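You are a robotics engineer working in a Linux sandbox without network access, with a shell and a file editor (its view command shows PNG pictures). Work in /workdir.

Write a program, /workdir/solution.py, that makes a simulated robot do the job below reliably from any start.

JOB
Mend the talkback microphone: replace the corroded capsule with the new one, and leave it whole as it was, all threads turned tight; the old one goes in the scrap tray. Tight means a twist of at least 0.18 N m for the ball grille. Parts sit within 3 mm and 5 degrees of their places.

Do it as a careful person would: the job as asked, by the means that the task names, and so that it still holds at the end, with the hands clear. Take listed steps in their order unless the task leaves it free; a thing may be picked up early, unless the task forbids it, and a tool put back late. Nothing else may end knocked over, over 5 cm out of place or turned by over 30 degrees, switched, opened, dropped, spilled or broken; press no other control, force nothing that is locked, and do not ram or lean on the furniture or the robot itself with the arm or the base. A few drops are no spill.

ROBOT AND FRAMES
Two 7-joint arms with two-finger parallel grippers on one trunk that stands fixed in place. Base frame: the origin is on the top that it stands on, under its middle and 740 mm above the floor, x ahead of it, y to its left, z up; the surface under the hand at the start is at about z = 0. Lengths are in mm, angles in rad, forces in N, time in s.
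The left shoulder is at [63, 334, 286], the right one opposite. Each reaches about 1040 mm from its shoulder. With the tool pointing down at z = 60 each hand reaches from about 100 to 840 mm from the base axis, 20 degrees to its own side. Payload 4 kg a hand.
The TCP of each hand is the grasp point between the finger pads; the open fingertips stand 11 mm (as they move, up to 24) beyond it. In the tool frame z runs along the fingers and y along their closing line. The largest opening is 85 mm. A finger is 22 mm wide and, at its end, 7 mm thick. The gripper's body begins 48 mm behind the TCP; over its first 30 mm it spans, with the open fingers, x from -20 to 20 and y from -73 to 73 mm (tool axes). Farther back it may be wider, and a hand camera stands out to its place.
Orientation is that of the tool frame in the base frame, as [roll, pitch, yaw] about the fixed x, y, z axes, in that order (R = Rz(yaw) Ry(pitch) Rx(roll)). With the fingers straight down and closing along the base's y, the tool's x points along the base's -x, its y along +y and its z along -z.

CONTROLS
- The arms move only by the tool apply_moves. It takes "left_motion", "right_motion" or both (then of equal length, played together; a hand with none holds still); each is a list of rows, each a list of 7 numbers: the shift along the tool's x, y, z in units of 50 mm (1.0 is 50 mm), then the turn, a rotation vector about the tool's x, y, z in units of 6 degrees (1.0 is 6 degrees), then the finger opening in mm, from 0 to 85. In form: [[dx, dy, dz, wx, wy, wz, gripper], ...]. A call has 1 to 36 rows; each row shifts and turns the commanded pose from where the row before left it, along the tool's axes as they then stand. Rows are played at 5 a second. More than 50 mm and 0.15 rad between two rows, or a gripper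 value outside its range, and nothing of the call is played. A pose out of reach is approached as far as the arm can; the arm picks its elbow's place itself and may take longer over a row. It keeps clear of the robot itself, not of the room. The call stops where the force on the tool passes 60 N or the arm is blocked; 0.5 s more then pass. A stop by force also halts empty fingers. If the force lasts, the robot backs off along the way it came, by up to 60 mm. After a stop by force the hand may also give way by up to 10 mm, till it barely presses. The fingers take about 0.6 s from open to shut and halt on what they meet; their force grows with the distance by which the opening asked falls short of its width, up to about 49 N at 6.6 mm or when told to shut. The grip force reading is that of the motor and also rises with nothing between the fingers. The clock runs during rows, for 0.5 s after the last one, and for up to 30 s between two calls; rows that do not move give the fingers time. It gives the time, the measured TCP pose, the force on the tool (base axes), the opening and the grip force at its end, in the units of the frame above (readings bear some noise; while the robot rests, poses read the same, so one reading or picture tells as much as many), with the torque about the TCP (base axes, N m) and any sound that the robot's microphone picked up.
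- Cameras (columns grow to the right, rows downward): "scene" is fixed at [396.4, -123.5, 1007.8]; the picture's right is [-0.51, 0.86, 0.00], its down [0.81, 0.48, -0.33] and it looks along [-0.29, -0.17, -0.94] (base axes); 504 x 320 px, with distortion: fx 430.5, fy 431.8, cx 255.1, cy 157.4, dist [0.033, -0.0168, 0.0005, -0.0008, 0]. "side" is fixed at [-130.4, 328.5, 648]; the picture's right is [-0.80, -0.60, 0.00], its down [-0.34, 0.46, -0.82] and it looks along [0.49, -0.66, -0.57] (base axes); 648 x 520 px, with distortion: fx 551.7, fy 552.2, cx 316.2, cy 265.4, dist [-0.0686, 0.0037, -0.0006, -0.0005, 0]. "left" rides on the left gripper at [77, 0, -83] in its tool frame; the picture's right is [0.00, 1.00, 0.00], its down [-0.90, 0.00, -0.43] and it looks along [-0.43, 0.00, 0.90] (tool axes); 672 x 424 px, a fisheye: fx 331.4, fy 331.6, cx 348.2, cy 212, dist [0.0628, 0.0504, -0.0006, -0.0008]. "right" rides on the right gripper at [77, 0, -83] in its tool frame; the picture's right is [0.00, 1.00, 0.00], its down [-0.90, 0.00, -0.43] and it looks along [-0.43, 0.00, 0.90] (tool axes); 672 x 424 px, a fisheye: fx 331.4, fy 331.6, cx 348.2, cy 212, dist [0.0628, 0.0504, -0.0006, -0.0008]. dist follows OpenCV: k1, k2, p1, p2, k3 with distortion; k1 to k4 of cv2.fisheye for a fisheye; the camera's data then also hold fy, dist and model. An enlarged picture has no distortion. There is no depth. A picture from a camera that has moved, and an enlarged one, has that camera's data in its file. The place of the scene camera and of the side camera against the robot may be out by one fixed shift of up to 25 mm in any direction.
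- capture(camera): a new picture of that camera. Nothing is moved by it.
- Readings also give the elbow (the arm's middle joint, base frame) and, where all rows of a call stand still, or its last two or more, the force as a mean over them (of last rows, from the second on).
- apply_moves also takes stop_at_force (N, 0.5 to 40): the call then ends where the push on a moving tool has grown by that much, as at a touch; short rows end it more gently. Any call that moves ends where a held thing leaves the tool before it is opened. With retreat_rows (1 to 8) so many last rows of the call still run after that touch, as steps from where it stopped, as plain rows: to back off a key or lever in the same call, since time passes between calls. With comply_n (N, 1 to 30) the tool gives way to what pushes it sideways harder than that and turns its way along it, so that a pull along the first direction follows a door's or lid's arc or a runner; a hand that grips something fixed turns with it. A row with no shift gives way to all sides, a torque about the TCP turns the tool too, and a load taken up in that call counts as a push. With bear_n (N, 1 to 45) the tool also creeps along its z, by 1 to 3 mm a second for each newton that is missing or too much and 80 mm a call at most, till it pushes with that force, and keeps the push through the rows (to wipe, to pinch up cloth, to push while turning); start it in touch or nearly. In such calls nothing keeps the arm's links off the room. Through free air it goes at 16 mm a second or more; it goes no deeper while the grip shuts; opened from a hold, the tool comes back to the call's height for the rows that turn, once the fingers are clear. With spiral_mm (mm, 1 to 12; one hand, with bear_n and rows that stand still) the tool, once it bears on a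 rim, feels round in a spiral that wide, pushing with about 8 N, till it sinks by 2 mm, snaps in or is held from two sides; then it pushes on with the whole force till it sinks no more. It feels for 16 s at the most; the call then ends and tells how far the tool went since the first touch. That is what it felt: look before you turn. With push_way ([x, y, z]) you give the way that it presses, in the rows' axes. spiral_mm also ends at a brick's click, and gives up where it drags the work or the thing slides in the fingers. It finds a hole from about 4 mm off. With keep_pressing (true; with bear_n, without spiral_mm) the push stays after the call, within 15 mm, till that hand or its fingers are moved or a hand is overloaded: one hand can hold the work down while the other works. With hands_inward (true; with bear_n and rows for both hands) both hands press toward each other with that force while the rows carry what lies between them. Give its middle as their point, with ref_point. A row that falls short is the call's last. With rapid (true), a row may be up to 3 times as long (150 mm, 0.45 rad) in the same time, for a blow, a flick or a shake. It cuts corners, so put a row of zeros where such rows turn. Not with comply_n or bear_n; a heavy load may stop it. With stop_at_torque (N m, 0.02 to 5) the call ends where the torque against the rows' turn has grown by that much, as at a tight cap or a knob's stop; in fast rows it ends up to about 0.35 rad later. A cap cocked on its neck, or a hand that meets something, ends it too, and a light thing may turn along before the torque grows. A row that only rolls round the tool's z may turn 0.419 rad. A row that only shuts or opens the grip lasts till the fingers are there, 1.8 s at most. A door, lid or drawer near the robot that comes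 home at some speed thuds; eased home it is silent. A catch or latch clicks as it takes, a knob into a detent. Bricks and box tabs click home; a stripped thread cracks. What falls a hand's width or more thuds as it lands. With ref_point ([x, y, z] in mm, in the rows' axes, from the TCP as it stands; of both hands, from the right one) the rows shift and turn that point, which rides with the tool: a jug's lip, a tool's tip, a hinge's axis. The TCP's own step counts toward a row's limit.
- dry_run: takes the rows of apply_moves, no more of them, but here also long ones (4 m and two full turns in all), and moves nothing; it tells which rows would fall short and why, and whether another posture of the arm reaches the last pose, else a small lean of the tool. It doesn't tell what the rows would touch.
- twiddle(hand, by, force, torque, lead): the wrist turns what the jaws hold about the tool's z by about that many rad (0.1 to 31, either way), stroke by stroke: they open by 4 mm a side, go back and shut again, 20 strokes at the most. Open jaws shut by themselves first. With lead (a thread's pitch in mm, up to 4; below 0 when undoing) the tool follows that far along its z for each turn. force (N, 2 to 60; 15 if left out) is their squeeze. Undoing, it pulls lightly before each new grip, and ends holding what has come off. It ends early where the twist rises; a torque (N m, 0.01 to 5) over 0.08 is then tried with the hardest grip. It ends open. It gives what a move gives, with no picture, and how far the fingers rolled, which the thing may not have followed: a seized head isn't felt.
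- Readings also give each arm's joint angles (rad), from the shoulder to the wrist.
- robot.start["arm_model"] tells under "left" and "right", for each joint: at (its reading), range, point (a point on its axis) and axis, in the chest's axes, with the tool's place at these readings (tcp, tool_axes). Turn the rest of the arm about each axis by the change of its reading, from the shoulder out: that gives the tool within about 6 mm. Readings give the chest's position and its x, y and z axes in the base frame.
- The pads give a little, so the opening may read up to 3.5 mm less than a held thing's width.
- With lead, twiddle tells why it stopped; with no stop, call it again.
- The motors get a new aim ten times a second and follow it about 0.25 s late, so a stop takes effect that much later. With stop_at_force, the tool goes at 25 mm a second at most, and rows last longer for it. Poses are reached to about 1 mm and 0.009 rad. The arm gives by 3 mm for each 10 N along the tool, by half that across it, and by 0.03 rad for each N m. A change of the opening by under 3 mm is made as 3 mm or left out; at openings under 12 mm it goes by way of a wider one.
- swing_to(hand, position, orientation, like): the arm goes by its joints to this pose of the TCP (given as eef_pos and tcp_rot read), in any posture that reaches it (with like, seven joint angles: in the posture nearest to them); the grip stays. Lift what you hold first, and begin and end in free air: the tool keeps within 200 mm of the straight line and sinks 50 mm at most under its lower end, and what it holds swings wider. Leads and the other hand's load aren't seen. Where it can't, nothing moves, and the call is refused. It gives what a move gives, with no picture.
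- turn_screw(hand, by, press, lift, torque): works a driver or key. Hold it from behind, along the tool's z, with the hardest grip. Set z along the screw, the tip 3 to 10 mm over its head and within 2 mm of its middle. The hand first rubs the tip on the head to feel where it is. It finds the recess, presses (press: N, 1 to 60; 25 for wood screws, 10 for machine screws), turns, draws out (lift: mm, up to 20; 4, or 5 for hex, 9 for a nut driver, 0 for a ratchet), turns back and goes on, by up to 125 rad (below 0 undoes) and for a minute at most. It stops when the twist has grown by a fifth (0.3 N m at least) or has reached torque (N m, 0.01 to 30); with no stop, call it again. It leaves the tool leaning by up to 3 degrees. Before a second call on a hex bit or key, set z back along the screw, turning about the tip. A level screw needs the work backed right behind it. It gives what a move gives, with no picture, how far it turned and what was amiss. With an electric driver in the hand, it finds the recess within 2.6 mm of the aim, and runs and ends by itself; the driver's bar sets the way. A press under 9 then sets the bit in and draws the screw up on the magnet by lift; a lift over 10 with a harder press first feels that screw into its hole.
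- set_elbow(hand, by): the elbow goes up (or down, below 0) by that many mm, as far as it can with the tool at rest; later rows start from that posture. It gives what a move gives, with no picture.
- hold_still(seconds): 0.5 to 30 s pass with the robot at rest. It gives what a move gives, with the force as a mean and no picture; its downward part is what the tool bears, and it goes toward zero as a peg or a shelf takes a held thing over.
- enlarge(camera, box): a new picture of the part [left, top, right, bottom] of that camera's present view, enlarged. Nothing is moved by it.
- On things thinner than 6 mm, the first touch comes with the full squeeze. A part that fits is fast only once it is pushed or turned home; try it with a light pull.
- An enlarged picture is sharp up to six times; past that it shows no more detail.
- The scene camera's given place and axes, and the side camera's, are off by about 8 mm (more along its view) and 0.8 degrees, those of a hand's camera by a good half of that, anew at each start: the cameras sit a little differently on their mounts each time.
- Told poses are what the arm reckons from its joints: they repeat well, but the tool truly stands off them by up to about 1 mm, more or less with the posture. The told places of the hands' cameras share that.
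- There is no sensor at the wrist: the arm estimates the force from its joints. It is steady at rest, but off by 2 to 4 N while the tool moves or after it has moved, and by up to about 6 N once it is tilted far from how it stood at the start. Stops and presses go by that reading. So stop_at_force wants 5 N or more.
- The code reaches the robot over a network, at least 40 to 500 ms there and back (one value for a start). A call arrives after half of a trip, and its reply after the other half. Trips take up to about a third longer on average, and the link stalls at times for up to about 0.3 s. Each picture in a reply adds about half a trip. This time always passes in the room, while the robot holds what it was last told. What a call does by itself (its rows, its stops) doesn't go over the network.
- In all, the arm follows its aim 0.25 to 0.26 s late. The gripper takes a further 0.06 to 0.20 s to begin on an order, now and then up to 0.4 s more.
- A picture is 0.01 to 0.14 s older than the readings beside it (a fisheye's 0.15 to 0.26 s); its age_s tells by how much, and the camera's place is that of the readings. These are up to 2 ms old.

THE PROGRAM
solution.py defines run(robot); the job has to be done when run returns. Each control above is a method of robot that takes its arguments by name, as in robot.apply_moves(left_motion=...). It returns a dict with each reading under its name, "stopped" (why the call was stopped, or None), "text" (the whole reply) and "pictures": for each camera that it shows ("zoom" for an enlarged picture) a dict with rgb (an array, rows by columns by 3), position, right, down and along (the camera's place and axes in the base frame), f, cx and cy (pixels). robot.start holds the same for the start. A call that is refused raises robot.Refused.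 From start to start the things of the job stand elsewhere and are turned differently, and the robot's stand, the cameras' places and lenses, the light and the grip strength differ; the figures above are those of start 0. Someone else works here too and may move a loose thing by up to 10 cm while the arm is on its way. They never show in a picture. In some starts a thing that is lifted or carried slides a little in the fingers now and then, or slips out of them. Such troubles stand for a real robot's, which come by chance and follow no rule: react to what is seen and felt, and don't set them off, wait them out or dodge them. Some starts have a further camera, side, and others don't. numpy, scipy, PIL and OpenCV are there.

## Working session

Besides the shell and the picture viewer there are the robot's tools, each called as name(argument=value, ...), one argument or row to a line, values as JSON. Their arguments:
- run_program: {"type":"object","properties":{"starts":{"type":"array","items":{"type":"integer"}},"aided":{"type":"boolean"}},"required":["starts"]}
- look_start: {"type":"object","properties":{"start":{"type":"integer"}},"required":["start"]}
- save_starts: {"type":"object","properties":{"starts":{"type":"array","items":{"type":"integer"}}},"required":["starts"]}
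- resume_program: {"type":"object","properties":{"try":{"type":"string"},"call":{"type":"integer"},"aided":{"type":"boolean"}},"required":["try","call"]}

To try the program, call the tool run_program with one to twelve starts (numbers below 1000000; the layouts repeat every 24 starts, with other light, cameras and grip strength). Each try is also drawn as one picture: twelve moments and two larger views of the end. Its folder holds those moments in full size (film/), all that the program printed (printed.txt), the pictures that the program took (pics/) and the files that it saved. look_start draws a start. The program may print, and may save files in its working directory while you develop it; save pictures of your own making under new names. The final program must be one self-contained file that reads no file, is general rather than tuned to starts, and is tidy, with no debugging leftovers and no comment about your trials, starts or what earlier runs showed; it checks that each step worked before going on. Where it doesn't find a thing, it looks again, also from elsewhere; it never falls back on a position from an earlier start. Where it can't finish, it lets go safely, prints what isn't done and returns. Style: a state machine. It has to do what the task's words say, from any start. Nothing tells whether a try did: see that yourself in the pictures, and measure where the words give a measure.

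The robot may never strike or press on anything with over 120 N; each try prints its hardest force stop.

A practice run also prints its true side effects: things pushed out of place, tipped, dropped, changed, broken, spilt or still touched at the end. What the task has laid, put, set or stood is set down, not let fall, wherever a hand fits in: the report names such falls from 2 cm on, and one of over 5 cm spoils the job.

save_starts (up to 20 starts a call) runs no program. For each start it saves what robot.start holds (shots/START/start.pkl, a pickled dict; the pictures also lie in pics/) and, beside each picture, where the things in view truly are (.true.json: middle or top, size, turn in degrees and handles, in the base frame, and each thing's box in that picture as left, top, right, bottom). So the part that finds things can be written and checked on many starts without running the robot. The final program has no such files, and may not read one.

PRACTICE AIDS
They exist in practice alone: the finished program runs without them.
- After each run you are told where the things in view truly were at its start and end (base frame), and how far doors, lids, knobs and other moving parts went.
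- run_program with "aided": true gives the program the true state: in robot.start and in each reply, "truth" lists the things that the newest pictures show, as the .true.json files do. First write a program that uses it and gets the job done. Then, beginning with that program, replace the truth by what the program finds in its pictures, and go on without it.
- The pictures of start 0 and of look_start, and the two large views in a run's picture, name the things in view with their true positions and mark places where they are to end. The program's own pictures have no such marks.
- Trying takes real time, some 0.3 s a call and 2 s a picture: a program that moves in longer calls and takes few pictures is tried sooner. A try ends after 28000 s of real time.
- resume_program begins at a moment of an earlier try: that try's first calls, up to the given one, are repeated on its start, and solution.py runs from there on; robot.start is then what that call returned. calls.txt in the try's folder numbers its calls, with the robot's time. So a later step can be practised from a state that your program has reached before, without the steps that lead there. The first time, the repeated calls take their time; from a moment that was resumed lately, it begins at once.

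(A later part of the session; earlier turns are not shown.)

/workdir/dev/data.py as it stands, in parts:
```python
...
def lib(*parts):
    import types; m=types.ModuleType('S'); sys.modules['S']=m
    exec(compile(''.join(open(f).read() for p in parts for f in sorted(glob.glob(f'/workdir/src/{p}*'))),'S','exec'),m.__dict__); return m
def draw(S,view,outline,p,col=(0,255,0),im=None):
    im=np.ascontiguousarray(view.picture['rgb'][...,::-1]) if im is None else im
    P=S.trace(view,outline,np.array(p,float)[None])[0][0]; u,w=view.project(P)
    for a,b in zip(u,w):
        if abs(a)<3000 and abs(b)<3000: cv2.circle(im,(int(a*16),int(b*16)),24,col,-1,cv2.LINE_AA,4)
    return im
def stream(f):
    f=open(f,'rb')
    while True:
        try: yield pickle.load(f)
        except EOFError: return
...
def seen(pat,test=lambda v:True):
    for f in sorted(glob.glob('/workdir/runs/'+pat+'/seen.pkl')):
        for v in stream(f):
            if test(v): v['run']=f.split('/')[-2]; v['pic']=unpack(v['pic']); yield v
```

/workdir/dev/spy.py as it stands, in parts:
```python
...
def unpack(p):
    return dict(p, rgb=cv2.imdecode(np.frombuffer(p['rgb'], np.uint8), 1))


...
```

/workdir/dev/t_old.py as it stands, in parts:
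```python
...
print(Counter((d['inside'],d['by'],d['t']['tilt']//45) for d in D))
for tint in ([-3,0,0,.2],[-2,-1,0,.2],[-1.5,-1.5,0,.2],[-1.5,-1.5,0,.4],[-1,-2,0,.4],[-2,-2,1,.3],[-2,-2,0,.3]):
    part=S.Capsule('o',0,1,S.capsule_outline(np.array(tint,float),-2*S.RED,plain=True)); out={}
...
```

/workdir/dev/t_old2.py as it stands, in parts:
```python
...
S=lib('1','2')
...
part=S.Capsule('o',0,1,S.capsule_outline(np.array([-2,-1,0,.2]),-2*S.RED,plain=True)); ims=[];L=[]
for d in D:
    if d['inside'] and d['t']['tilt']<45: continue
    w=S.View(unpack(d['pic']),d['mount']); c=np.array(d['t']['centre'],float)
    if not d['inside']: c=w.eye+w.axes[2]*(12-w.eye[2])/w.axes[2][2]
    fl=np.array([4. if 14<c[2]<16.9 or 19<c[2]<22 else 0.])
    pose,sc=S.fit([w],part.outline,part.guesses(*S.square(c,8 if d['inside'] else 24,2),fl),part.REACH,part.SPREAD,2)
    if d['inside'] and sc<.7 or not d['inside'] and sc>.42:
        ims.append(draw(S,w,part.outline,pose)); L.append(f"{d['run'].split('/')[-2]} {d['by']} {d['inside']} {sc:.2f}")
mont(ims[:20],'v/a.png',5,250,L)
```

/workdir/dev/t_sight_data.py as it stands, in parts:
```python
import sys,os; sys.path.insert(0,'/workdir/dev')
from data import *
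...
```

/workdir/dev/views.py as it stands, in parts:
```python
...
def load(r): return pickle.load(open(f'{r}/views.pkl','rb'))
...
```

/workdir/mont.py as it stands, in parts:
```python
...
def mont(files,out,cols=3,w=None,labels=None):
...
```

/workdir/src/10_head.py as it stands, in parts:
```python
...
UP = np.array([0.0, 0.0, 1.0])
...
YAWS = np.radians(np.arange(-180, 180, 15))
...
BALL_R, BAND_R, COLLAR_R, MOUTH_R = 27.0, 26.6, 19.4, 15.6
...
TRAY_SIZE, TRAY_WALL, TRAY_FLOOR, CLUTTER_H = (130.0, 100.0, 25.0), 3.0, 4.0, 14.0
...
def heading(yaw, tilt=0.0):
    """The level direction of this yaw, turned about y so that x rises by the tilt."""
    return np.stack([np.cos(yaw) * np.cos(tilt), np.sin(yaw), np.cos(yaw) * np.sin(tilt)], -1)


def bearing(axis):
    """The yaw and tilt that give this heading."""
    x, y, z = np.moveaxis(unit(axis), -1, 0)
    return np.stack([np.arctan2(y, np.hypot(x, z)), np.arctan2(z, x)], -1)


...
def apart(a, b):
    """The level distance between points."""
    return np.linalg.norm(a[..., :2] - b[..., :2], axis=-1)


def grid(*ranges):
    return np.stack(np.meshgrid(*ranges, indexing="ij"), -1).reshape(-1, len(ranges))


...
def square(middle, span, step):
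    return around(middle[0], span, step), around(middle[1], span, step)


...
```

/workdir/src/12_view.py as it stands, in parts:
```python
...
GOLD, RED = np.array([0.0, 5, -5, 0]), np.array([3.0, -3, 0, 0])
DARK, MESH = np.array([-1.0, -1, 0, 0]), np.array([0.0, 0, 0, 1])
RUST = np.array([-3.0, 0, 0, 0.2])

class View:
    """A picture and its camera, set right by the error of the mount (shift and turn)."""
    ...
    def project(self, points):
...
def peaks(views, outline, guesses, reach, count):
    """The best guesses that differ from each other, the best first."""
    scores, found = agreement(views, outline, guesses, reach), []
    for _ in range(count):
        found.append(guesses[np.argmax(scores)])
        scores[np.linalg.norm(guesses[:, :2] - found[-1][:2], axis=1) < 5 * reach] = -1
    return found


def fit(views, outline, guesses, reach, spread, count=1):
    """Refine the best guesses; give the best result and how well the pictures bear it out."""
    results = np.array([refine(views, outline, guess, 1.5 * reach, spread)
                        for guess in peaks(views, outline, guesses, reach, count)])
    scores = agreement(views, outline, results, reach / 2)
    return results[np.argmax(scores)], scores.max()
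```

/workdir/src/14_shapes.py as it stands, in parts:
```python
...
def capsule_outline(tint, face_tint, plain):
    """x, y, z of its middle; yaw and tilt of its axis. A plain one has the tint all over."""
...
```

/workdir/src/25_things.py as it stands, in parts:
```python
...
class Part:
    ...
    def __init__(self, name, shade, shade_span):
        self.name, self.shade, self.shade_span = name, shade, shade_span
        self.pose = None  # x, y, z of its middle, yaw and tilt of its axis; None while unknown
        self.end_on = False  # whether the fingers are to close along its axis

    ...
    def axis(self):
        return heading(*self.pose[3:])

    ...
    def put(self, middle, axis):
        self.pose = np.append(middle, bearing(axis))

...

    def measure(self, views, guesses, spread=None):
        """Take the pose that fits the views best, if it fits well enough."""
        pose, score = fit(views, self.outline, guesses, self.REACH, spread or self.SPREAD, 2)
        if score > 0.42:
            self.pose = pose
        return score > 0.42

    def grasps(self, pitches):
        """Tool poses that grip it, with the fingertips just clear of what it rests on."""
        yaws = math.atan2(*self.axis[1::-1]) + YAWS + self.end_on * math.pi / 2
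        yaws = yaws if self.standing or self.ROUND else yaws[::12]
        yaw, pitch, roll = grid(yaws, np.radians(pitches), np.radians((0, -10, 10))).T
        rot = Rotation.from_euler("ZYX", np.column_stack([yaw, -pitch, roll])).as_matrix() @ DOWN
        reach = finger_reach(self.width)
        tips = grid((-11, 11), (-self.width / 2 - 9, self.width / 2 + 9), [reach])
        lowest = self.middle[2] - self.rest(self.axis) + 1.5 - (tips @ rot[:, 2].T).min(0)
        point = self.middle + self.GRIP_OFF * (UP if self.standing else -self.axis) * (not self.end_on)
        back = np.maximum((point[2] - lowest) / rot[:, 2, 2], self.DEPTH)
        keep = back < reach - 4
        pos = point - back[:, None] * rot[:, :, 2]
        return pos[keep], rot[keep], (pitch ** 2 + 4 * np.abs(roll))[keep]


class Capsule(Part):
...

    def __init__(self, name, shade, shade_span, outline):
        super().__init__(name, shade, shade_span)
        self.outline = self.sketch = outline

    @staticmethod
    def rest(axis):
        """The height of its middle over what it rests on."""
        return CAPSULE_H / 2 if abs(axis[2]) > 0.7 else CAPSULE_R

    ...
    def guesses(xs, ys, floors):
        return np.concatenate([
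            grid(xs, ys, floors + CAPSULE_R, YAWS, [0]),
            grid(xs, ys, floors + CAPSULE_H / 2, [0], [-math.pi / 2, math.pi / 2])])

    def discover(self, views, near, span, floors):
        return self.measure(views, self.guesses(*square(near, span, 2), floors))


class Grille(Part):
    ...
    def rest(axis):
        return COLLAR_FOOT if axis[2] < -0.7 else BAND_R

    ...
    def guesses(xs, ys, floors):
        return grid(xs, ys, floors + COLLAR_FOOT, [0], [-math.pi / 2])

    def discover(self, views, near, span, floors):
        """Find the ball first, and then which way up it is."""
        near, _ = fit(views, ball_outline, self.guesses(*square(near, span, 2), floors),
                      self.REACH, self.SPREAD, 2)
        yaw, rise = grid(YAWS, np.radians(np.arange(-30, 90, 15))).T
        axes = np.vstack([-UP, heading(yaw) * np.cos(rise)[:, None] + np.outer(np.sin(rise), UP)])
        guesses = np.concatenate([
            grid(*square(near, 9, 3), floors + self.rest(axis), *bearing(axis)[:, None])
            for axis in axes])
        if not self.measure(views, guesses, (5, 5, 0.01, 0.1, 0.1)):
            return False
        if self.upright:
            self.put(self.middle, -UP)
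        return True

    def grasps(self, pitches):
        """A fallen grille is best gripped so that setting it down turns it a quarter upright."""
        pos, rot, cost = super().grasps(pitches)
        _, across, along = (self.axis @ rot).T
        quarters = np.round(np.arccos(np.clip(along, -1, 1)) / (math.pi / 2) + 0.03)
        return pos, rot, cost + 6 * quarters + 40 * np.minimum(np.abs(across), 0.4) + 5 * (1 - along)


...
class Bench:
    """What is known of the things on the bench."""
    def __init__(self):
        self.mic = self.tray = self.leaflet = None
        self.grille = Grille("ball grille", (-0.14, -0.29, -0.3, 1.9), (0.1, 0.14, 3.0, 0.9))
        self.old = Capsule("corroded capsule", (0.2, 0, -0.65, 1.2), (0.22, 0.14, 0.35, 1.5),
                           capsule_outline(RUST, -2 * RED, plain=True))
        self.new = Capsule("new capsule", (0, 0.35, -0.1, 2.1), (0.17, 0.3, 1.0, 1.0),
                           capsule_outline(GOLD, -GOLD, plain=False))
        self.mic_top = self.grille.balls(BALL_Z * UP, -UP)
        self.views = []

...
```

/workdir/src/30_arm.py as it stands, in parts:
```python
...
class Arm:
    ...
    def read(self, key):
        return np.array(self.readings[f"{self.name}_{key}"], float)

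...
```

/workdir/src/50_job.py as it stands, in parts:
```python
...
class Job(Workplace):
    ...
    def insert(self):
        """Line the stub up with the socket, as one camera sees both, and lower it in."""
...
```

View /workdir/v/a.png

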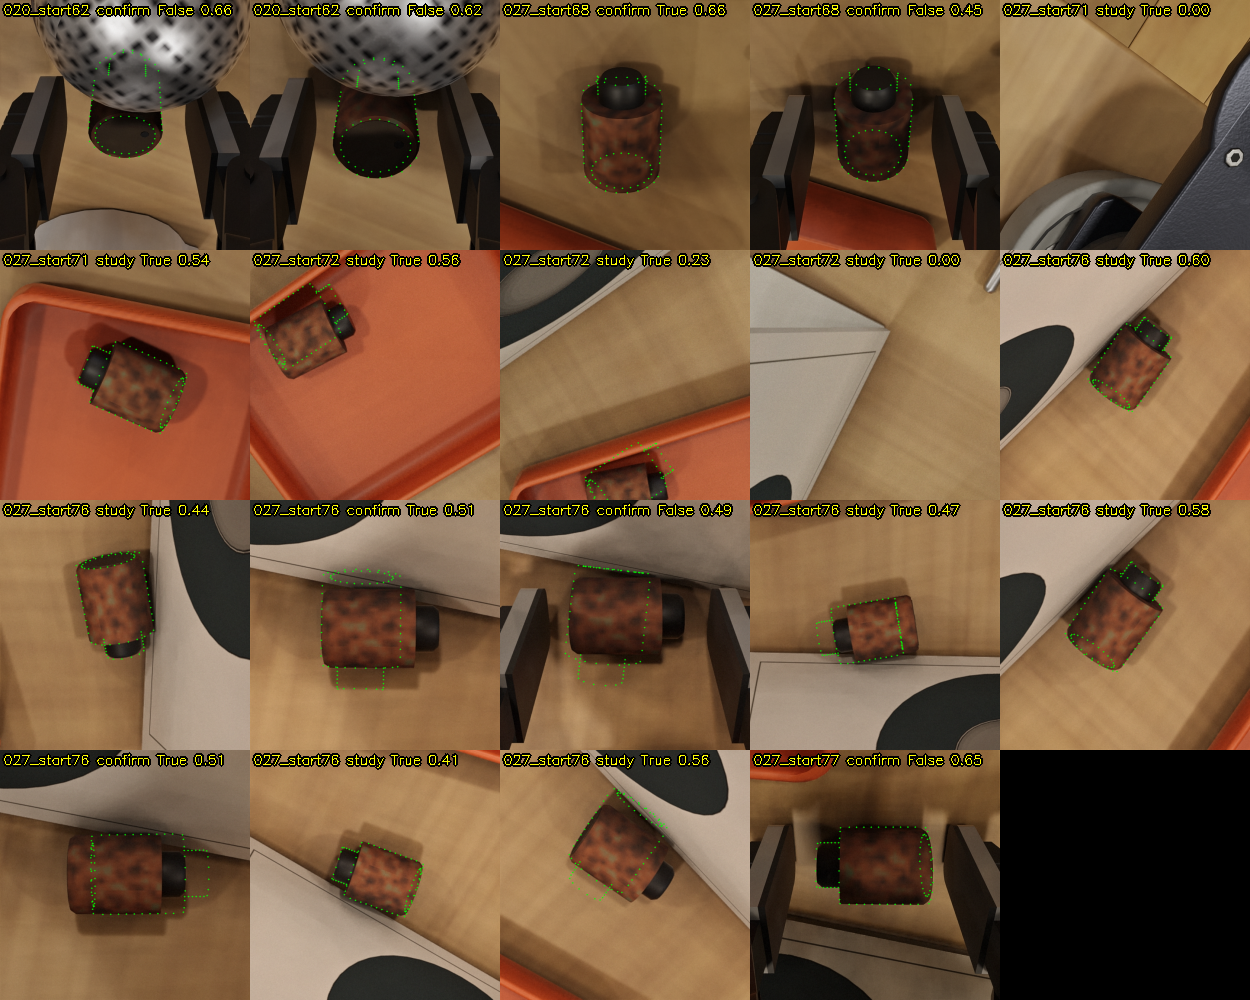

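```bash
cd /workdir; python - <<'E'
s=open('dev/t_old.py').read(); open('dev/t_old2.py','w').write(s[:s.index('for tint in')]+'''
E=[]
for d in D:
    w=S.View(unpack(d['pic']),d['mount']); c=np.array(d['t']['centre'],float); u,y=w.project(c); H,W=w.picture['rgb'].shape[:2]
    if .15<u/W<.85 and .15<y/H<.85 and '020' not in d['run'] and (d['t']['tilt']>45 or len(E)%6==0 and sum(e[3]['t']['tilt']<45 for e in E)<8): E.append((w,c,c[2]>14,d))
print(len(E),sum(e[2] for e in E))
for tint,face in [([-3,0,0,.2],2),([-2,-1,0,.2],2),([0,-3,0,.3],2),([1,-3,0,.3],2),([2,-3.5,0,.3],2),([3,-4,0,.2],2),([0,-2,0,.6],2),([0,-1,0,.8],2),([-1,-1,0,.7],2)]:
    part=S.Capsule('o',0,1,S.capsule_outline(np.array(tint,float),-face*S.RED,plain=True)); out={}
    for w,c,tray,d in E:
        pose,sc=S.fit([w],part.outline,part.guesses(*S.square(c,8,2),np.array([4.*tray])),part.REACH,part.SPREAD,2)
        ang=(np.degrees(pose[3])-d['t']['yaw']+45)%90-45 if d['t']['tilt']>45 else 0
        out.setdefault('tray' if tray else 'wood',[]).append((sc,S.apart(pose,c)>2.5 or abs(ang)>8))
    print(tint,{k:(np.sort(np.array(v)[:,0])[:4].round(2).tolist(),int(np.array(v)[:,1].sum()),len(v)) for k,v in out.items()})
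''')
E
python dev/t_old2.py
```

```text
Counter({(np.False_, 'study', 2): 59, (np.True_, 'study', 0): 37, (np.True_, 'study', 2): 23, (np.True_, 'confirm', 2): 4, (np.False_, 'confirm', 2): 4, (np.False_, 'confirm', 0): 3})
26 8
[-3, 0, 0, 0.2] {'tray': ([0.59, 0.8, 0.81, 0.82], 0, 8), 'wood': ([0.37, 0.4, 0.44, 0.45], 10, 18)}
[-2, -1, 0, 0.2] {'tray': ([0.54, 0.56, 0.74, 0.75], 1, 8), 'wood': ([0.41, 0.44, 0.45, 0.47], 7, 18)}
[0, -3, 0, 0.3] {'tray': ([0.32, 0.34, 0.38, 0.4], 5, 8), 'wood': ([0.47, 0.47, 0.48, 0.5], 6, 18)}
[1, -3, 0, 0.3] {'tray': ([0.26, 0.38, 0.4, 0.42], 7, 8), 'wood': ([0.45, 0.48, 0.48, 0.51], 4, 18)}
[2, -3.5, 0, 0.3] {'tray': ([0.28, 0.29, 0.29, 0.35], 7, 8), 'wood': ([0.43, 0.49, 0.51, 0.6], 3, 18)}
[3, -4, 0, 0.2] {'tray': ([0.3, 0.3, 0.36, 0.39], 7, 8), 'wood': ([0.45, 0.49, 0.64, 0.65], 1, 18)}
[0, -2, 0, 0.6] {'tray': ([0.28, 0.35, 0.4, 0.51], 4, 8), 'wood': ([0.39, 0.41, 0.45, 0.47], 7, 18)}
[0, -1, 0, 0.8] {'tray': ([0.43, 0.53, 0.58, 0.62], 1, 8), 'wood': ([0.36, 0.36, 0.37, 0.41], 8, 18)}
[-1, -1, 0, 0.7] {'tray': ([0.6, 0.66, 0.67, 0.71], 0, 8), 'wood': ([0.34, 0.39, 0.41, 0.44], 8, 18)}
```

```bash
cd /workdir; cat > /tmp/e.py <<'E'
import sys; sys.path.insert(0,'/workdir/dev'); from ed import *
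sub('src/25_things.py',
('''    def __init__(self, name, shade, shade_span, outline):
        super().__init__(name, shade, shade_span)
        self.outline = self.sketch = outline
''','''    def __init__(self, name, shade, shade_span, on_wood, in_tray):
        super().__init__(name, shade, shade_span)
        self.outline = self.on_wood = on_wood
        self.sketch = self.in_tray = in_tray
'''),
('''        return self.measure(views, self.guesses(*square(near, span, 2), floors))
''','''        self.outline = self.in_tray if TRAY_FLOOR in floors else self.on_wood
        return self.measure(views, self.guesses(*square(near, span, 2), floors))
'''),
('''capsule_outline(RUST, -2 * RED, plain=True))''','''*(capsule_outline(tint, -2 * RED, plain=True) for tint in (RUST, DULL)))'''),
('''capsule_outline(GOLD, -GOLD, plain=False))''','''*[capsule_outline(GOLD, -GOLD, plain=False)] * 2)'''))
sub('src/12_view.py',) if 0 else None
sub('src/12_view.py',('RUST = np.array([-3.0, 0, 0, 0.2])','RUST, DULL = np.array([3.0, -4, 0, 0.2]), np.array([-3.0, 0, 0, 0.2])'))
E
python /tmp/e.py; for r in 82 77; do echo == $r; grep "STATE [^IR]\|STATE INS[E]\|TROUBLE\|FAULT\|truth ball\|fit measure grille" runs/027_start$r/log.txt | sed -E 's/ +/ /g; s/ mic \[.*//; s/cpu.*//; s/fit measure grille_outline/fit/; s/truth ball grille/T/' | awk '/FAULT/{c++} c>=1' | awk '/^ ?[0-9.]+ #[0-9]+ T /{last=$0;next} {if(last)print last; last=""; print}' | cut -c1-110 | awk '/FETCH_GRILLE/{g=1} g' | head -48; done
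```

```text
== 82
 871.0 #529 STATE FETCH_GRILLE
 877.6 #535 fit [115] [226.27 117.71 42.6 -0.04 -1.35] score 0.70 
 891.2 #541 fit [115, 117] [220.45 118.22 26.6 -0.22 1.62] score 0.58 
 909.4 #548 fit [118] [220.77 118. 26.6 -0.22 1.62] score 0.49 
 915.2 #552 fit [119] [220.85 117.8 26.59 -0.23 1.62] score 0.53 
 918.9 #554 T [215.0, 90.0, 104.0] 0.0 167
 918.9 #554 STATE PUT_ASIDE
 931.5 #558 T [322.0, -79.0, 28.0] -47.0 180
 955.4 #580 STATE FETCH_GRILLE
 963.6 #586 fit [127] [320.97 -77.99 28.6 0.06 -1.57] score 0.70 
 978.4 #593 fit [127, 129] [320.8 -78.97 28.6 -0.03 -1.65] score 0.69 
 991.1 #598 fit [130] [321.46 -79.51 28.6 0. -1.57] score 0.68 
 996.8 #602 fit [131] [320.21 -81.54 28.6 -0. -1.57] score 0.43 
 1000.1 #604 T [321.0, -79.0, 108.0] -47.0 180
 1000.1 #604 STATE COVER
 1012.4 #614 T [204.0, 200.0, 190.0] -2.0 180
 1012.4 #614 TROUBLE the right arm was stopped: stopped in row 10 (right hand): the force on the tool changed 
 1020.7 #617 T [205.0, 201.0, 224.0] -2.0 180
 1020.7 #617 STATE COVER
 1029.3 #626 T [205.0, 203.0, 190.0] -1.0 179
 1029.3 #626 TROUBLE the right arm was stopped: stopped in row 9 (right hand): the force on the tool changed b
 1037.5 #629 T [204.0, 198.0, 218.0] -1.0 179
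 1037.5 #629 STATE PUT_ASIDE
 1049.8 #635 T [286.0, -119.0, 28.0] -76.0 179
 1072.8 #656 STATE FETCH_GRILLE
 1080.0 #661 fit [143] [ 285.27 -118.67 28.6 0.06 -1.57] score 0.66 
 1097.5 #668 fit [143, 145] [ 285.04 -119.92 26.6 0. 1.58] score 0.78 
 1127.1 #679 fit [146] [ 285.86 -120.18 26.6 0. 1.58] score 0.54 
 1132.8 #683 fit [147] [ 286.23 -120.46 26.6 0. 1.58] score 0.75 
 1136.6 #685 T [244.0, -74.0, 78.0] -77.0 180
 1136.6 #685 STATE PUT_ASIDE
 1157.2 #692 T [318.0, -41.0, 26.0] 180.0 90
 1185.9 #715 STATE FETCH_GRILLE
 1192.5 #720 fit [155] [312.11 -32.08 26.6 0.79 -2.27] score 0.56 
 1207.2 #728 fit [155, 157] [317.84 -37.59 28.6 0.19 -1.46] score 0.60 
 1226.9 #735 fit [158] [316.23 -43.22 28.6 0. -1.57] score 0.68 
 1232.7 #739 fit [159] [314.86 -46.49 28.6 -0. -1.57] score 0.49 
 1236.5 #741 T [316.0, -48.0, 104.0] -180.0 90
 1236.5 #741 STATE COVER
 1248.8 #751 T [205.0, 199.0, 188.0] -149.0 90
 1248.8 #751 TROUBLE the right arm was stopped: stopped in row 10 (right hand): the force on the tool changed 
 1257.1 #754 T [204.0, 205.0, 222.0] -148.0 91
 1257.1 #754 STATE COVER
 1266.0 #762 T [206.0, 198.0, 188.0] -135.0 90
 1266.0 #762 TROUBLE the right arm was stopped: stopped in row 11 (right hand): the force on the tool changed 
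 1274.3 #765 T [206.0, 197.0, 227.0] -134.0 91
 1274.3 #765 STATE PUT_ASIDE
 1292.2 #773 T [267.0, -106.0, 26.0] 15.0 90
== 77
 606.0 #353 STATE FETCH_GRILLE
 614.2 #359 fit [71] [322.57 -61.8 42.6 -0.05 -1.35] score 0.95 
 628.8 #365 fit [71, 73] [318.64 -58.86 28.6 0.02 -1.6 ] score 0.92 
 640.6 #369 fit [74] [318.83 -58.81 28.6 0. -1.57] score 0.81 
 647.0 #373 fit [75] [318.72 -58.89 28.6 0. -1.57] score 0.72 
 651.2 #375 T [318.0, -61.0, 106.0] -27.0 0
 651.2 #375 STATE COVER
 652.5 #376 T [316.0, -60.0, 148.0] -28.0 17
 652.5 #376 FAULT drop [318.7 -59.4 154.5]
 655.6 #378 T [221.0, -144.0, 27.0] -118.0 122
 655.6 #378 TROUBLE the right hand has lost its load
 659.4 #379 T [220.0, -145.0, 27.0] -118.0 123
 687.5 #400 fit [78, 81] [253.32 255.23 156.82 -0. -1.57] score 0.06 
 699.2 #406 fit [83] [ 355.63 -264.38 26.6 0.06 0.19] score 0.27 
 708.5 #411 fit [85] [ 222.48 -145.73 40.6 0.48 -2.75] score 0.70 
 723.2 #417 fit [85, 87] [ 220.8 -145.25 26.6 0.48 2.52] score 0.70 
 750.9 #435 STATE FETCH_GRILLE
 760.8 #441 fit [95] [ 222.99 -145.65 40.6 0.4 -2.66] score 0.68 
 775.4 #447 fit [95, 97] [ 221. -145.08 26.6 0.48 2.52] score 0.71 
 790.5 #452 fit [98] [ 220.9 -145.64 26.6 0.48 2.52] score 0.70 
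 796.8 #456 fit [99] [ 220.56 -145.37 26.59 0.48 2.52] score 0.58 
 800.5 #458 T [263.0, -173.0, 87.0] -118.0 122
 800.5 #458 STATE PUT_ASIDE
 816.2 #463 T [353.0, -40.0, 26.0] 30.0 90
 843.9 #486 STATE FETCH_GRILLE
 852.0 #491 fit [107] [355.31 -42.69 28.6 -0.1 -1.45] score 0.85 
 866.6 #497 fit [107, 109] [352.82 -40.17 28.6 0.16 -1.75] score 0.58 
 886.8 #504 fit [110] [353.79 -43.26 28.6 -0. -1.57] score 0.70 
 893.2 #508 fit [111] [353.09 -46.39 28.6 0. -1.57] score 0.55 
 897.4 #510 T [351.0, -49.0, 105.0] 25.0 90
 897.4 #510 STATE COVER
 913.8 #522 T [251.0, 253.0, 188.0] 74.0 90
 913.8 #522 TROUBLE the right arm was stopped: stopped in row 10 (right hand): the force on the tool changed b
 922.4 #525 T [249.0, 255.0, 222.0] 74.0 90
 922.4 #525 STATE PUT_ASIDE
 940.0 #531 T [294.0, -49.0, 26.0] 26.0 90
 964.8 #550 STATE FETCH_GRILLE
 973.2 #555 fit [121] [296.46 -51.55 28.6 -0.08 -1.42] score 0.74 
 991.1 #562 fit [121, 123] [295.12 -49.93 26.6 0.71 -0.52] score 0.42 
 1003.6 #567 fit [125] [294.13 -46.28 40.6 1.1 3.18] score 0.47 
 1020.8 #574 fit [125, 127] [293.89 -49.04 28.6 0.22 -1.59] score 0.57 
 1032.9 #578 fit [128] [295.09 -52.83 28.6 -0. -1.57] score 0.85 
 1039.4 #582 fit [129] [294.07 -56.81 28.6 0. -1.57] score 0.50 
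 1043.0 #584 T [292.0, -44.0, 109.0] 29.0 90
 1043.0 #584 STATE COVER
 1055.2 #592 T [252.0, 253.0, 188.0] 74.0 90
 1055.2 #592 TROUBLE the right arm was stopped: stopped in row 10 (right hand): the force on the tool changed 
 1060.2 #594 T [248.0, 256.0, 221.0] 74.0 90
```

```bash
cd /workdir; cat > dev/t_ori.py <<'E'
import sys,pickle,os,math,time; sys.path.insert(0,'/workdir/dev')
from data import *
S=lib('1','2')
def dataset():
    if os.path.exists('/tmp/ori.pkl'): return pickle.load(open('/tmp/ori.pkl','rb'))
    D=[]
    for f in sorted(glob.glob('/workdir/runs/0[23]*/seen.pkl')):
      if f.split('/')[-2][:3] in('020','022','023','024','026'): continue
      last=None; ups=0
      for v in stream(f):
        if not(v['kind']=='enlarge' and v['by']=='study' and v['state'] in('FETCH_GRILLE','INSPECT')): continue
        t=v['truth'].get('ball grille')
        if not t or not 0<t['centre'][2]<50: continue
        p=unpack(v['pic']); w=S.View.__new__(S.View); w.picture=p; w.axes=np.array([p['right'],p['down'],p['along']]); w.eye=np.array(p['position'])
        u,y=w.project(np.array(t['centre'],float)); H,W=p['rgb'].shape[:2]
        if not(.2<u/W<.8 and .2<y/H<.8): last=None; continue
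        if last and v['id']-last['id']==2:
            if t['tilt']>20 or (ups:=ups+1)<2: D.append(dict(run=f.split('/')[-2],t=t,views=[last,v]))
            last=None
        else: last=v
    pickle.dump(D,open('/tmp/ori.pkl','wb')); return D
D=dataset()
def views(d): return [S.View(unpack(v['pic']),v['mount']) for v in d['views']]
if __name__=='__main__':
    from collections import Counter
    print(Counter(d['t']['tilt']//15*15 for d in D)); ims=[];L=[];up=[];t0=time.time()
    for i,d in enumerate(D):
        W=views(d); g=S.Bench().grille; c=np.array(d['t']['centre'],float); sc=[]
        F=S.fit
        def spy(*a,**k): r=F(*a,**k); sc.append(r[1]); return r
        S.fit=spy; ok=g.discover(W,c+[2,-2,0],8,np.array([4.] if 29.5<c[2]<33 else [0.,14.])); S.fit=F
        tilt=math.degrees(math.acos(-g.axis[2])) if ok else -1
        if d['t']['tilt']<20 and tilt==0: up.append(round(float(sc[-1]),2)); continue
        bad=abs(tilt-d['t']['tilt'])>20
        print(i,d['run'][-2:],d['t']['tilt'],round(tilt),f'{sc[-1]:.2f}','BAD'*bad,end=' | ')
        if bad:
            for w in W: ims.append(draw(S,w,g.outline,g.pose) if ok else np.ascontiguousarray(w.picture['rgb'][...,::-1])); L.append(f"{i} t{d['t']['tilt']} got {tilt:.0f} {sc[-1]:.2f}")
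    print('\nupright',sorted(up),(time.time()-t0)/len(D))
    if ims: mont(ims[:18],'v/a.png',6,230,L)
E
python dev/t_ori.py
```

```text
Counter({0: 30, 90: 25, 135: 12, 120: 8, 165: 6, 180: 2})
23 68 147 148 0.65  | 24 68 147 148 0.63  | 25 68 147 156 0.45  | 26 68 147 0 0.60 BAD | 27 68 147 148 0.67  | 28 68 90 90 0.78  | 29 68 90 0 0.48 BAD | 30 68 90 90 0.78  | 31 68 90 -1 0.38 BAD | 32 68 90 0 0.62 BAD | 33 68 90 90 0.79  | 34 68 90 0 0.44 BAD | 35 68 90 0 0.50 BAD | 36 68 90 0 0.53 BAD | 38 71 124 123 0.61  | 39 71 124 123 0.71  | 40 71 90 88 0.61  | 41 71 90 -1 0.38 BAD | 42 71 90 90 0.71  | 44 76 123 122 0.50  | 45 76 123 122 0.60  | 46 76 123 121 0.55  | 47 76 123 122 0.50  | 49 77 123 121 0.70  | 50 77 123 121 0.71  | 51 77 90 0 0.57 BAD | 52 77 90 68 0.45 BAD | 53 77 90 0 0.57 BAD | 54 77 90 -1 0.32 BAD | 55 77 90 0 0.49 BAD | 56 77 147 0 0.57 BAD | 57 77 147 153 0.54  | 58 77 167 167 0.51  | 59 77 167 167 0.65  | 60 77 167 167 0.64  | 61 77 90 91 0.64  | 62 77 90 91 0.75  | 63 77 90 90 0.74  | 65 79 147 148 0.64  | 66 79 147 161 0.55  | 67 79 147 163 0.48  | 68 79 167 167 0.69  | 69 79 90 91 0.72  | 71 80 147 153 0.57  | 72 80 147 148 0.60  | 73 80 90 90 0.81  | 75 82 167 167 0.60  | 76 82 167 167 0.58  | 77 82 180 0 0.68 BAD | 78 82 180 180 0.78  | 79 82 90 0 0.61 BAD | 80 82 90 0 0.54 BAD | 81 82 90 0 0.45 BAD | 
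upright [0.88, 0.88, 0.89, 0.89, 0.89, 0.91, 0.92, 0.92, 0.94, 0.94, 0.94, 0.94, 0.95, 0.95, 0.96, 0.96, 0.96, 0.96, 0.97, 0.97, 0.97, 0.97, 0.97, 0.97, 0.97, 0.97, 0.97, 0.97, 0.98, 0.98] 3.712211996675974
```

View /workdir/v/a.png

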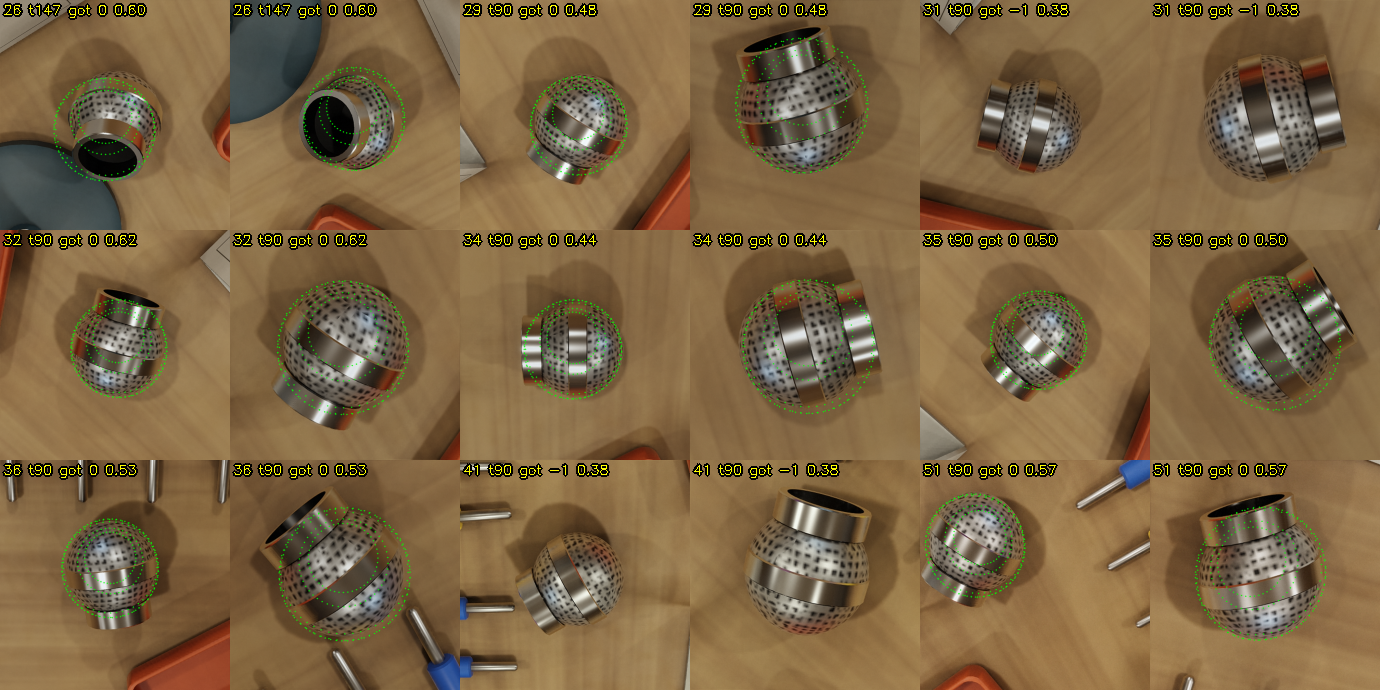

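```bash
cd /workdir; cat > /tmp/e.py <<'E'
import sys; sys.path.insert(0,'/workdir/dev'); from ed import *
sub('src/12_view.py',('''        scores[np.linalg.norm(guesses[:, :2] - found[-1][:2], axis=1) < 5 * reach] = -1
''','''        turned = np.abs(guesses - found[-1])[:, 3:].sum(1)
        scores[apart(guesses, found[-1]) + 40 * turned < 5 * reach] = -1
'''),('that differ from each other, the best first','that differ from each other in place or direction, the best first'))
cut('src/25_things.py','    def measure','    def grasps','''    def measure(self, views, guesses, spread=None, tries=2, least=0.42):
        """Take the pose that fits the views best, if it fits well enough."""
        pose, score = fit(views, self.outline, guesses, self.REACH, spread or self.SPREAD, tries)
        if score > least:
            self.pose = pose
        return score > least

''')
cut('src/25_things.py','        yaw, rise = grid(YAWS, np.radians(np.arange(-30','    def grasps(self, pitches):\n        """A fallen','''        if self.measure(views, self.guesses(*square(near, 9, 1.5), floors), least=0.78):
            return True
        yaw, rise = grid(YAWS, np.radians(np.arange(-15, 90, 15))).T
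        axes = heading(yaw) * np.cos(rise)[:, None] + np.outer(np.sin(rise), UP)
        guesses = np.concatenate([grid(*square(near, 10, 2.5), floors + BAND_R, *angles[:, None])
                                  for angles in bearing(axes)])
        return self.measure(views, guesses, (5, 5, 0.01, 0.1, 0.1), tries=8)

''')
sub('src/25_things.py',('return self.measure(views, self.guesses(*square(near, span, 2), floors))','return self.measure(views, self.guesses(*square(near, span, 2), floors), tries=5)'))
E
python /tmp/e.py; python dev/t_ori.py
```

```text
Counter({0: 30, 90: 25, 135: 12, 120: 8, 165: 6, 180: 2})
0 48 0 0 0.88  | 1 50 0 0 0.95  | 2 52 0 0 0.98  | 3 57 0 0 0.88  | 4 59 0 0 0.98  | 5 62 0 0 0.95  | 6 69 0 0 0.96  | 7 70 0 0 0.92  | 8 73 0 0 0.96  | 9 75 0 0 0.97  | 10 53 0 0 0.97  | 11 55 0 0 0.95  | 12 56 0 0 0.97  | 13 58 0 0 0.94  | 14 60 0 0 0.90  | 15 61 0 0 0.92  | 16 63 0 0 0.88  | 17 65 0 0 0.98  | 18 78 0 0 0.94  | 19 88 0 0 0.95  | 20 90 0 0 0.94  | 21 91 0 0 0.97  | 22 68 0 0 0.96  | 23 68 147 148 0.65  | 24 68 147 148 0.63  | 25 68 147 148 0.63  | 26 68 147 148 0.63  | 27 68 147 148 0.67  | 28 68 90 90 0.78  | 29 68 90 91 0.73  | 30 68 90 90 0.78  | 31 68 90 90 0.64  | 32 68 90 91 0.72  | 33 68 90 91 0.79  | 34 68 90 90 0.61  | 35 68 90 90 0.71  | 36 68 90 89 0.78  | 37 71 0 0 0.97  | 38 71 124 123 0.61  | 39 71 124 123 0.71  | 40 71 90 91 0.69  | 41 71 90 90 0.69  | 42 71 90 90 0.71  | 43 72 0 0 0.96  | 44 76 123 122 0.50  | 45 76 123 122 0.60  | 46 76 123 121 0.55  | 47 76 123 122 0.50  | 48 77 0 0 0.93  | 49 77 123 121 0.70  | 50 77 123 121 0.71  | 51 77 90 90 0.76  | 52 77 90 89 0.70  | 53 77 90 90 0.70  | 54 77 90 90 0.60  | 55 77 90 89 0.66  | 56 77 147 146 0.65  | 57 77 147 148 0.59  | 58 77 167 165 0.52  | 59 77 167 167 0.65  | 60 77 167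 167 0.65  | 61 77 90 91 0.64  | 62 77 90 91 0.75  | 63 77 90 90 0.74  | 64 79 0 0 0.94  | 65 79 147 148 0.64  | 66 79 147 148 0.64  | 67 79 147 148 0.61  | 68 79 167 167 0.69  | 69 79 90 91 0.72  | 70 80 0 0 0.97  | 71 80 147 153 0.54  | 72 80 147 148 0.60  | 73 80 90 90 0.81  | 74 81 0 0 0.98  | 75 82 167 167 0.60  | 76 82 167 172 0.59  | 77 82 180 180 0.82  | 78 82 180 180 0.78  | 79 82 90 90 0.69  | 80 82 90 88 0.73  | 81 82 90 90 0.69  | 82 82 0 0 0.95  | 
upright [] 3.4190735989306344
```

```bash
cd /workdir; cat > /tmp/e.py <<'E'
import sys; sys.path.insert(0,'/workdir/dev'); from ed import *
cut('src/25_things.py','        if self.measure(views, self.guesses(*square(near, 9, 1.5), floors), least','    def grasps(self, pitches):\n        """A fallen','''        yaw, rise = grid(YAWS, np.radians(np.arange(-15, 90, 15))).T
        axes = np.vstack([-UP, heading(yaw) * np.cos(rise)[:, None] + np.outer(np.sin(rise), UP)])
        guesses = np.concatenate([
            grid(*square(near, 10, 2.5), floors + self.rest(axis), *bearing(axis)[:, None])
            for axis in axes])
        found = self.measure(views, guesses, (5, 5, 0.01, 0.1, 0.1), tries=10)
        if found and self.upright:
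            self.put(self.middle, -UP)
        return found

''')
sub('src/25_things.py',(', tries=2, least=0.42',', tries=2'),('score > least','score > 0.42'))
sub('dev/t_ori.py',("and tilt==0","and 0<=tilt<1"),("        print(i,d['run']","        if bad or sc[-1]<.56: print(i,d['run']"))
E
python /tmp/e.py; python dev/t_ori.py; sed -i 's/^for tint,face in .*/for tint,face in [([3,-4,0,.2],2),([-3,0,0,.2],2)]:/; s/S.Capsule(.o.,0,1,\(.*\)); out/S.Capsule("o",0,1,\1,0); out/; s/part.SPREAD,2)/part.SPREAD,5)/' dev/t_old2.py; python dev/t_old2.py
```

```text
Counter({0: 30, 90: 25, 135: 12, 120: 8, 165: 6, 180: 2})
44 76 123 122 0.50  | 46 76 123 121 0.55  | 47 76 123 122 0.50  | 57 77 147 0 0.60 BAD | 58 77 167 165 0.52  | 68 79 167 0 0.70 BAD | 71 80 147 153 0.54  | 75 82 167 0 0.64 BAD | 76 82 167 0 0.70 BAD | 
upright [0.88, 0.88, 0.89, 0.89, 0.89, 0.91, 0.92, 0.92, 0.94, 0.94, 0.94, 0.94, 0.95, 0.95, 0.96, 0.96, 0.96, 0.96, 0.97, 0.97, 0.97, 0.97, 0.97, 0.97, 0.97, 0.97, 0.97, 0.97, 0.98, 0.98] 5.129962461540498
Counter({(np.False_, 'study', 2): 59, (np.True_, 'study', 0): 37, (np.True_, 'study', 2): 23, (np.True_, 'confirm', 2): 4, (np.False_, 'confirm', 2): 4, (np.False_, 'confirm', 0): 3})
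26 8
[3, -4, 0, 0.2] {'tray': ([0.3, 0.3, 0.36, 0.39], 7, 8), 'wood': ([0.46, 0.6, 0.64, 0.65], 1, 18)}
[-3, 0, 0, 0.2] {'tray': ([0.59, 0.8, 0.81, 0.82], 0, 8), 'wood': ([0.36, 0.45, 0.47, 0.48], 7, 18)}
```

```bash
cd /workdir; cat > /tmp/e.py <<'E'
import sys; sys.path.insert(0,'/workdir/dev'); from ed import *
cut('src/25_things.py','        yaw, rise = grid(YAWS, np.radians(np.arange(-15','    def grasps(self, pitches):\n        """A fallen','''        if self.measure(views, self.guesses(*square(near, 9, 1.5), floors), least=0.78):
            return True
        yaw, rise = grid(YAWS, np.radians(np.arange(-15, 90, 15))).T
        axes = heading(yaw) * np.cos(rise)[:, None] + np.outer(np.sin(rise), UP)
        guesses = np.concatenate([grid(*square(near, 10, 2.5), floors + BAND_R, *angles[:, None])
                                  for angles in bearing(axes)])
        return self.measure(views, guesses, (5, 5, 0.01, 0.1, 0.1), tries=8)

''')
sub('src/25_things.py',(', tries=2):',', tries=2, least=0.42):'),('score > 0.42','score > least'))
E
python /tmp/e.py; python dev/t_ori.py; for r in 80 71 ; do echo == $r; grep "STATE [^IR]\|STATE INS[E]\|TROUBLE\|FAULT\|truth ball\|fit measure grille" runs/027_start$r/log.txt | sed -E 's/ +/ /g; s/ mic \[.*//; s/cpu.*//; s/fit measure grille_outline/fit/; s/truth ball grille/T/' | awk '/FAULT/{c++} c>=1' | awk '/^ ?[0-9.]+ #[0-9]+ T /{last=$0;next} {if(last)print last; last=""; print}' | cut -c1-110 | awk '/FETCH_GRILLE/{g=1} g' | grep -v "score 0.[0-3]" | head -52; done
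```

```text
Counter({0: 30, 90: 25, 135: 12, 120: 8, 165: 6, 180: 2})
44 76 123 122 0.50  | 46 76 123 121 0.55  | 47 76 123 122 0.50  | 58 77 167 165 0.52  | 71 80 147 153 0.54  | 
upright [0.88, 0.88, 0.88, 0.9, 0.92, 0.92, 0.93, 0.94, 0.94, 0.94, 0.94, 0.95, 0.95, 0.95, 0.95, 0.95, 0.96, 0.96, 0.96, 0.96, 0.97, 0.97, 0.97, 0.97, 0.97, 0.97, 0.98, 0.98, 0.98, 0.98] 3.516664286693895
== 80
 609.1 #348 STATE FETCH_GRILLE
 617.0 #354 fit [69] [322.96 -63.84 42.6 -0.04 -1.34] score 0.95 
 631.4 #360 fit [69, 71] [319.38 -60.61 28.6 0. -1.58] score 0.97 
 641.9 #364 fit [72] [319.74 -60.91 28.6 0. -1.57] score 0.83 
 648.0 #368 fit [73] [320.19 -60.91 28.6 0. -1.57] score 0.90 
 652.2 #370 T [319.0, -47.0, 108.0] -27.0 0
 652.2 #370 STATE COVER
 653.6 #371 T [318.0, -47.0, 148.0] -27.0 17
 653.6 #371 FAULT drop [319.1 -47.1 153.8]
 656.7 #373 T [326.0, -143.0, 27.0] 2.0 147
 656.7 #373 TROUBLE the right hand has lost its load
 702.5 #402 fit [81] [ 278.11 -446.96 40.6 1.25 1.59] score 0.48 
 909.7 #498 fit [107] [385.15 131.01 26.6 1.05 -1.15] score 0.41 
 922.6 #505 fit [109] [363.6 806.49 26.6 -0.41 -2.57] score 0.46 
 990.0 #533 TROUBLE the ball grille is not in sight
 1133.4 #603 fit [137] [355.03 810.18 26.6 -0.83 -0.86] score 0.43 
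 1320.4 #684 fit [159] [ 324.98 -143.3 26.6 -0.54 1.71] score 0.53 
 1335.0 #690 fit [159, 161] [ 325.52 -143.33 26.6 -0.54 1.74] score 0.53 
 1375.7 #713 STATE FETCH_GRILLE
 1384.0 #718 fit [169] [ 324.02 -146.83 40.6 -0.51 1.59] score 0.53 
 1398.4 #724 fit [169, 171] [ 326.15 -142.44 26.6 -0.54 1.72] score 0.60 
 1421.3 #731 fit [172] [ 326.16 -142.93 26.6 -0.54 1.72] score 0.66 
 1427.7 #735 fit [173] [ 325.72 -143.04 26.6 -0.54 1.72] score 0.56 
 1431.9 #737 T [338.0, -93.0, 83.0] 8.0 148
 1431.9 #737 STATE PUT_ASIDE
 1460.0 #747 T [314.0, -58.0, 26.0] -179.0 90
 1483.1 #766 STATE FETCH_GRILLE
 1490.9 #771 fit [181] [314.48 -61.26 40.6 0.6 -2.64] score 0.60 
 1504.9 #777 fit [181, 183] [313.85 -58.9 26.6 1.59 0.04] score 0.81 
 1525.5 #785 fit [184] [314.49 -59.18 26.6 1.59 0.04] score 0.88 
 1531.7 #789 fit [185] [314.39 -58.99 26.59 1.59 0.04] score 0.80 
 1536.6 #791 T [314.0, -126.0, 66.0] -179.0 90
 1536.6 #791 STATE PUT_ASIDE
 1554.7 #798 T [401.0, -40.0, 28.0] -102.0 0
 1582.2 #820 STATE FETCH_GRILLE
 1590.0 #825 fit [193] [400.33 -39.44 28.6 0.01 -1.58] score 0.99 
 1604.4 #831 fit [193, 195] [400.18 -39.57 28.6 -0.01 -1.59] score 0.97 
 1617.2 #836 fit [196] [400.36 -39.69 28.6 0. -1.57] score 0.98 
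 1623.4 #840 fit [197] [400.54 -39.47 28.59 0. -1.57] score 0.87 
 1627.5 #842 T [401.0, -40.0, 108.0] -103.0 0
 1627.5 #842 STATE COVER
 1733.0 #928 T [255.0, 250.0, 159.0] -73.0 0
 1760.3 #949 fit [202, 205] [254.65 249.85 159.17 0. -1.57] score 0.76 
 1760.3 #949 STATE TIGHTEN
 1772.3 #954 fit [206] [254.86 250. 159.17 -0. -1.57] score 0.85 
 1784.4 #962 T [255.0, 250.0, 158.0] 1.0 0
 1794.4 #968 fit [207] [254.76 250.05 158.37 -0. -1.57] score 0.88 
 1807.1 #977 T [255.0, 250.0, 158.0] 75.0 0
 1817.0 #983 fit [208] [254.87 249.86 157.57 -0. -1.57] score 0.84 
 1832.0 #994 T [255.0, 250.0, 157.0] 149.0 0
 1841.8 #1000 fit [209] [254.86 250.02 156.78 -0. -1.57] score 0.89 
 1873.1 #1033 T [255.0, 250.0, 156.0] -77.0 0
== 71
 1110.4 #584 STATE FETCH_GRILLE
 1118.4 #590 fit [138] [324.06 -63.55 42.6 -0.03 -1.33] score 0.94 
 1132.7 #596 fit [138, 140] [320.16 -60.21 28.6 0.01 -1.58] score 0.97 
 1144.5 #600 fit [141] [320.23 -60.08 28.6 0. -1.57] score 0.83 
 1150.8 #604 fit [142] [320.26 -60.25 28.6 0. -1.57] score 0.79 
 1154.4 #606 T [320.0, -60.0, 109.0] -28.0 1
 1154.4 #606 STATE COVER
 1155.9 #607 T [320.0, -62.0, 149.0] -27.0 17
 1155.9 #607 FAULT drop [319.8 -60.2 155.2]
 1158.8 #609 T [312.0, -167.0, 26.0] 73.0 124
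 1158.8 #609 TROUBLE the right hand has lost its load
 1430.2 #744 fit [180] [ 440.48 -311.93 26.6 0.98 -1.12] score 0.47 
 1459.0 #756 fit [184] [ 355.56 -310.58 26.6 0.81 -2.33] score 0.43 
 1474.9 #763 TROUBLE the ball grille is not in sight
 1585.8 #817 fit [200] [ 313.25 -172.3 40.6 0.38 2.53] score 0.50 
 1599.8 #823 fit [200, 202] [ 313.16 -168.09 26.6 0.37 2.51] score 0.61 
 1639.1 #845 STATE FETCH_GRILLE
 1648.7 #850 fit [210] [ 313.27 -167.54 26.6 0.36 2.51] score 0.76 
 1663.0 #856 fit [210, 212] [ 313.2 -167.56 26.6 0.36 2.52] score 0.71 
 1677.3 #861 fit [213] [ 312.63 -166.72 26.6 0.36 2.52] score 0.68 
 1683.7 #865 fit [214] [ 312.42 -166.7 26.6 0.36 2.52] score 0.60 
 1687.3 #867 T [324.0, -173.0, 105.0] 73.0 124
 1687.3 #867 STATE PUT_ASIDE
 1714.9 #876 T [320.0, -61.0, 25.0] -150.0 90
 1744.8 #897 STATE FETCH_GRILLE
 1752.9 #902 fit [222] [317.93 -56.68 28.6 0.16 -1.6 ] score 0.76 
 1767.7 #908 fit [222, 224] [320.37 -59.2 26.6 -1.04 -0.08] score 0.61 
 1798.3 #918 fit [225] [319.69 -59.92 26.6 -1.04 -0.08] score 0.66 
 1804.5 #922 fit [226] [320.95 -58.62 26.6 -1.04 -0.08] score 0.41 
 1804.5 #922 TROUBLE the ball grille is no longer in its place
 1836.6 #945 STATE FETCH_GRILLE
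 1845.5 #950 fit [234] [317.33 -57.57 28.6 0.14 -1.68] score 0.67 
 1860.1 #956 fit [234, 236] [321.77 -61.54 28.6 -0.14 -1.42] score 0.50 
 1871.2 #960 fit [237] [320.51 -62.58 28.6 -0. -1.57] score 0.71 
 1877.6 #964 TROUBLE the ball grille is no longer in its place
 1909.9 #986 STATE FETCH_GRILLE
 1918.3 #991 fit [246] [319.34 -63.2 40.6 -0.26 -0.53] score 0.61 
 1931.8 #997 fit [246, 248] [320.22 -60.55 26.6 -1.05 0. ] score 0.71 
 1946.4 #1003 fit [249] [319.91 -59.83 26.6 -1.04 0. ] score 0.75 
 1952.8 #1007 fit [250] [320.74 -59.4 26.6 -1.04 0. ] score 0.52 
 1957.3 #1009 T [289.0, -6.0, 71.0] -150.0 90
 1957.3 #1009 STATE PUT_ASIDE
 1975.1 #1015 T [239.0, -80.0, 28.0] -135.0 0
 2001.3 #1036 STATE FETCH_GRILLE
 2010.9 #1042 fit [258] [236.06 -81.97 42.6 -0.1 -1.77] score 0.96 
 2027.8 #1049 fit [258, 260] [240.35 -79.48 28.6 0.01 -1.57] score 0.96 
 2038.2 #1053 fit [261] [240.45 -79.92 28.6 0. -1.57] score 0.84 
 2044.3 #1057 fit [262] [240.27 -79.83 28.6 0. -1.57] score 0.89 
 2048.0 #1059 T [241.0, -79.0, 109.0] -135.0 0
 2048.0 #1059 STATE COVER
 2080.6 #1085 T [254.0, 249.0, 159.0] -150.0 0
 2111.7 #1107 fit [267, 270] [254.46 248.72 158.98 -0. -1.57] score 0.78 
```

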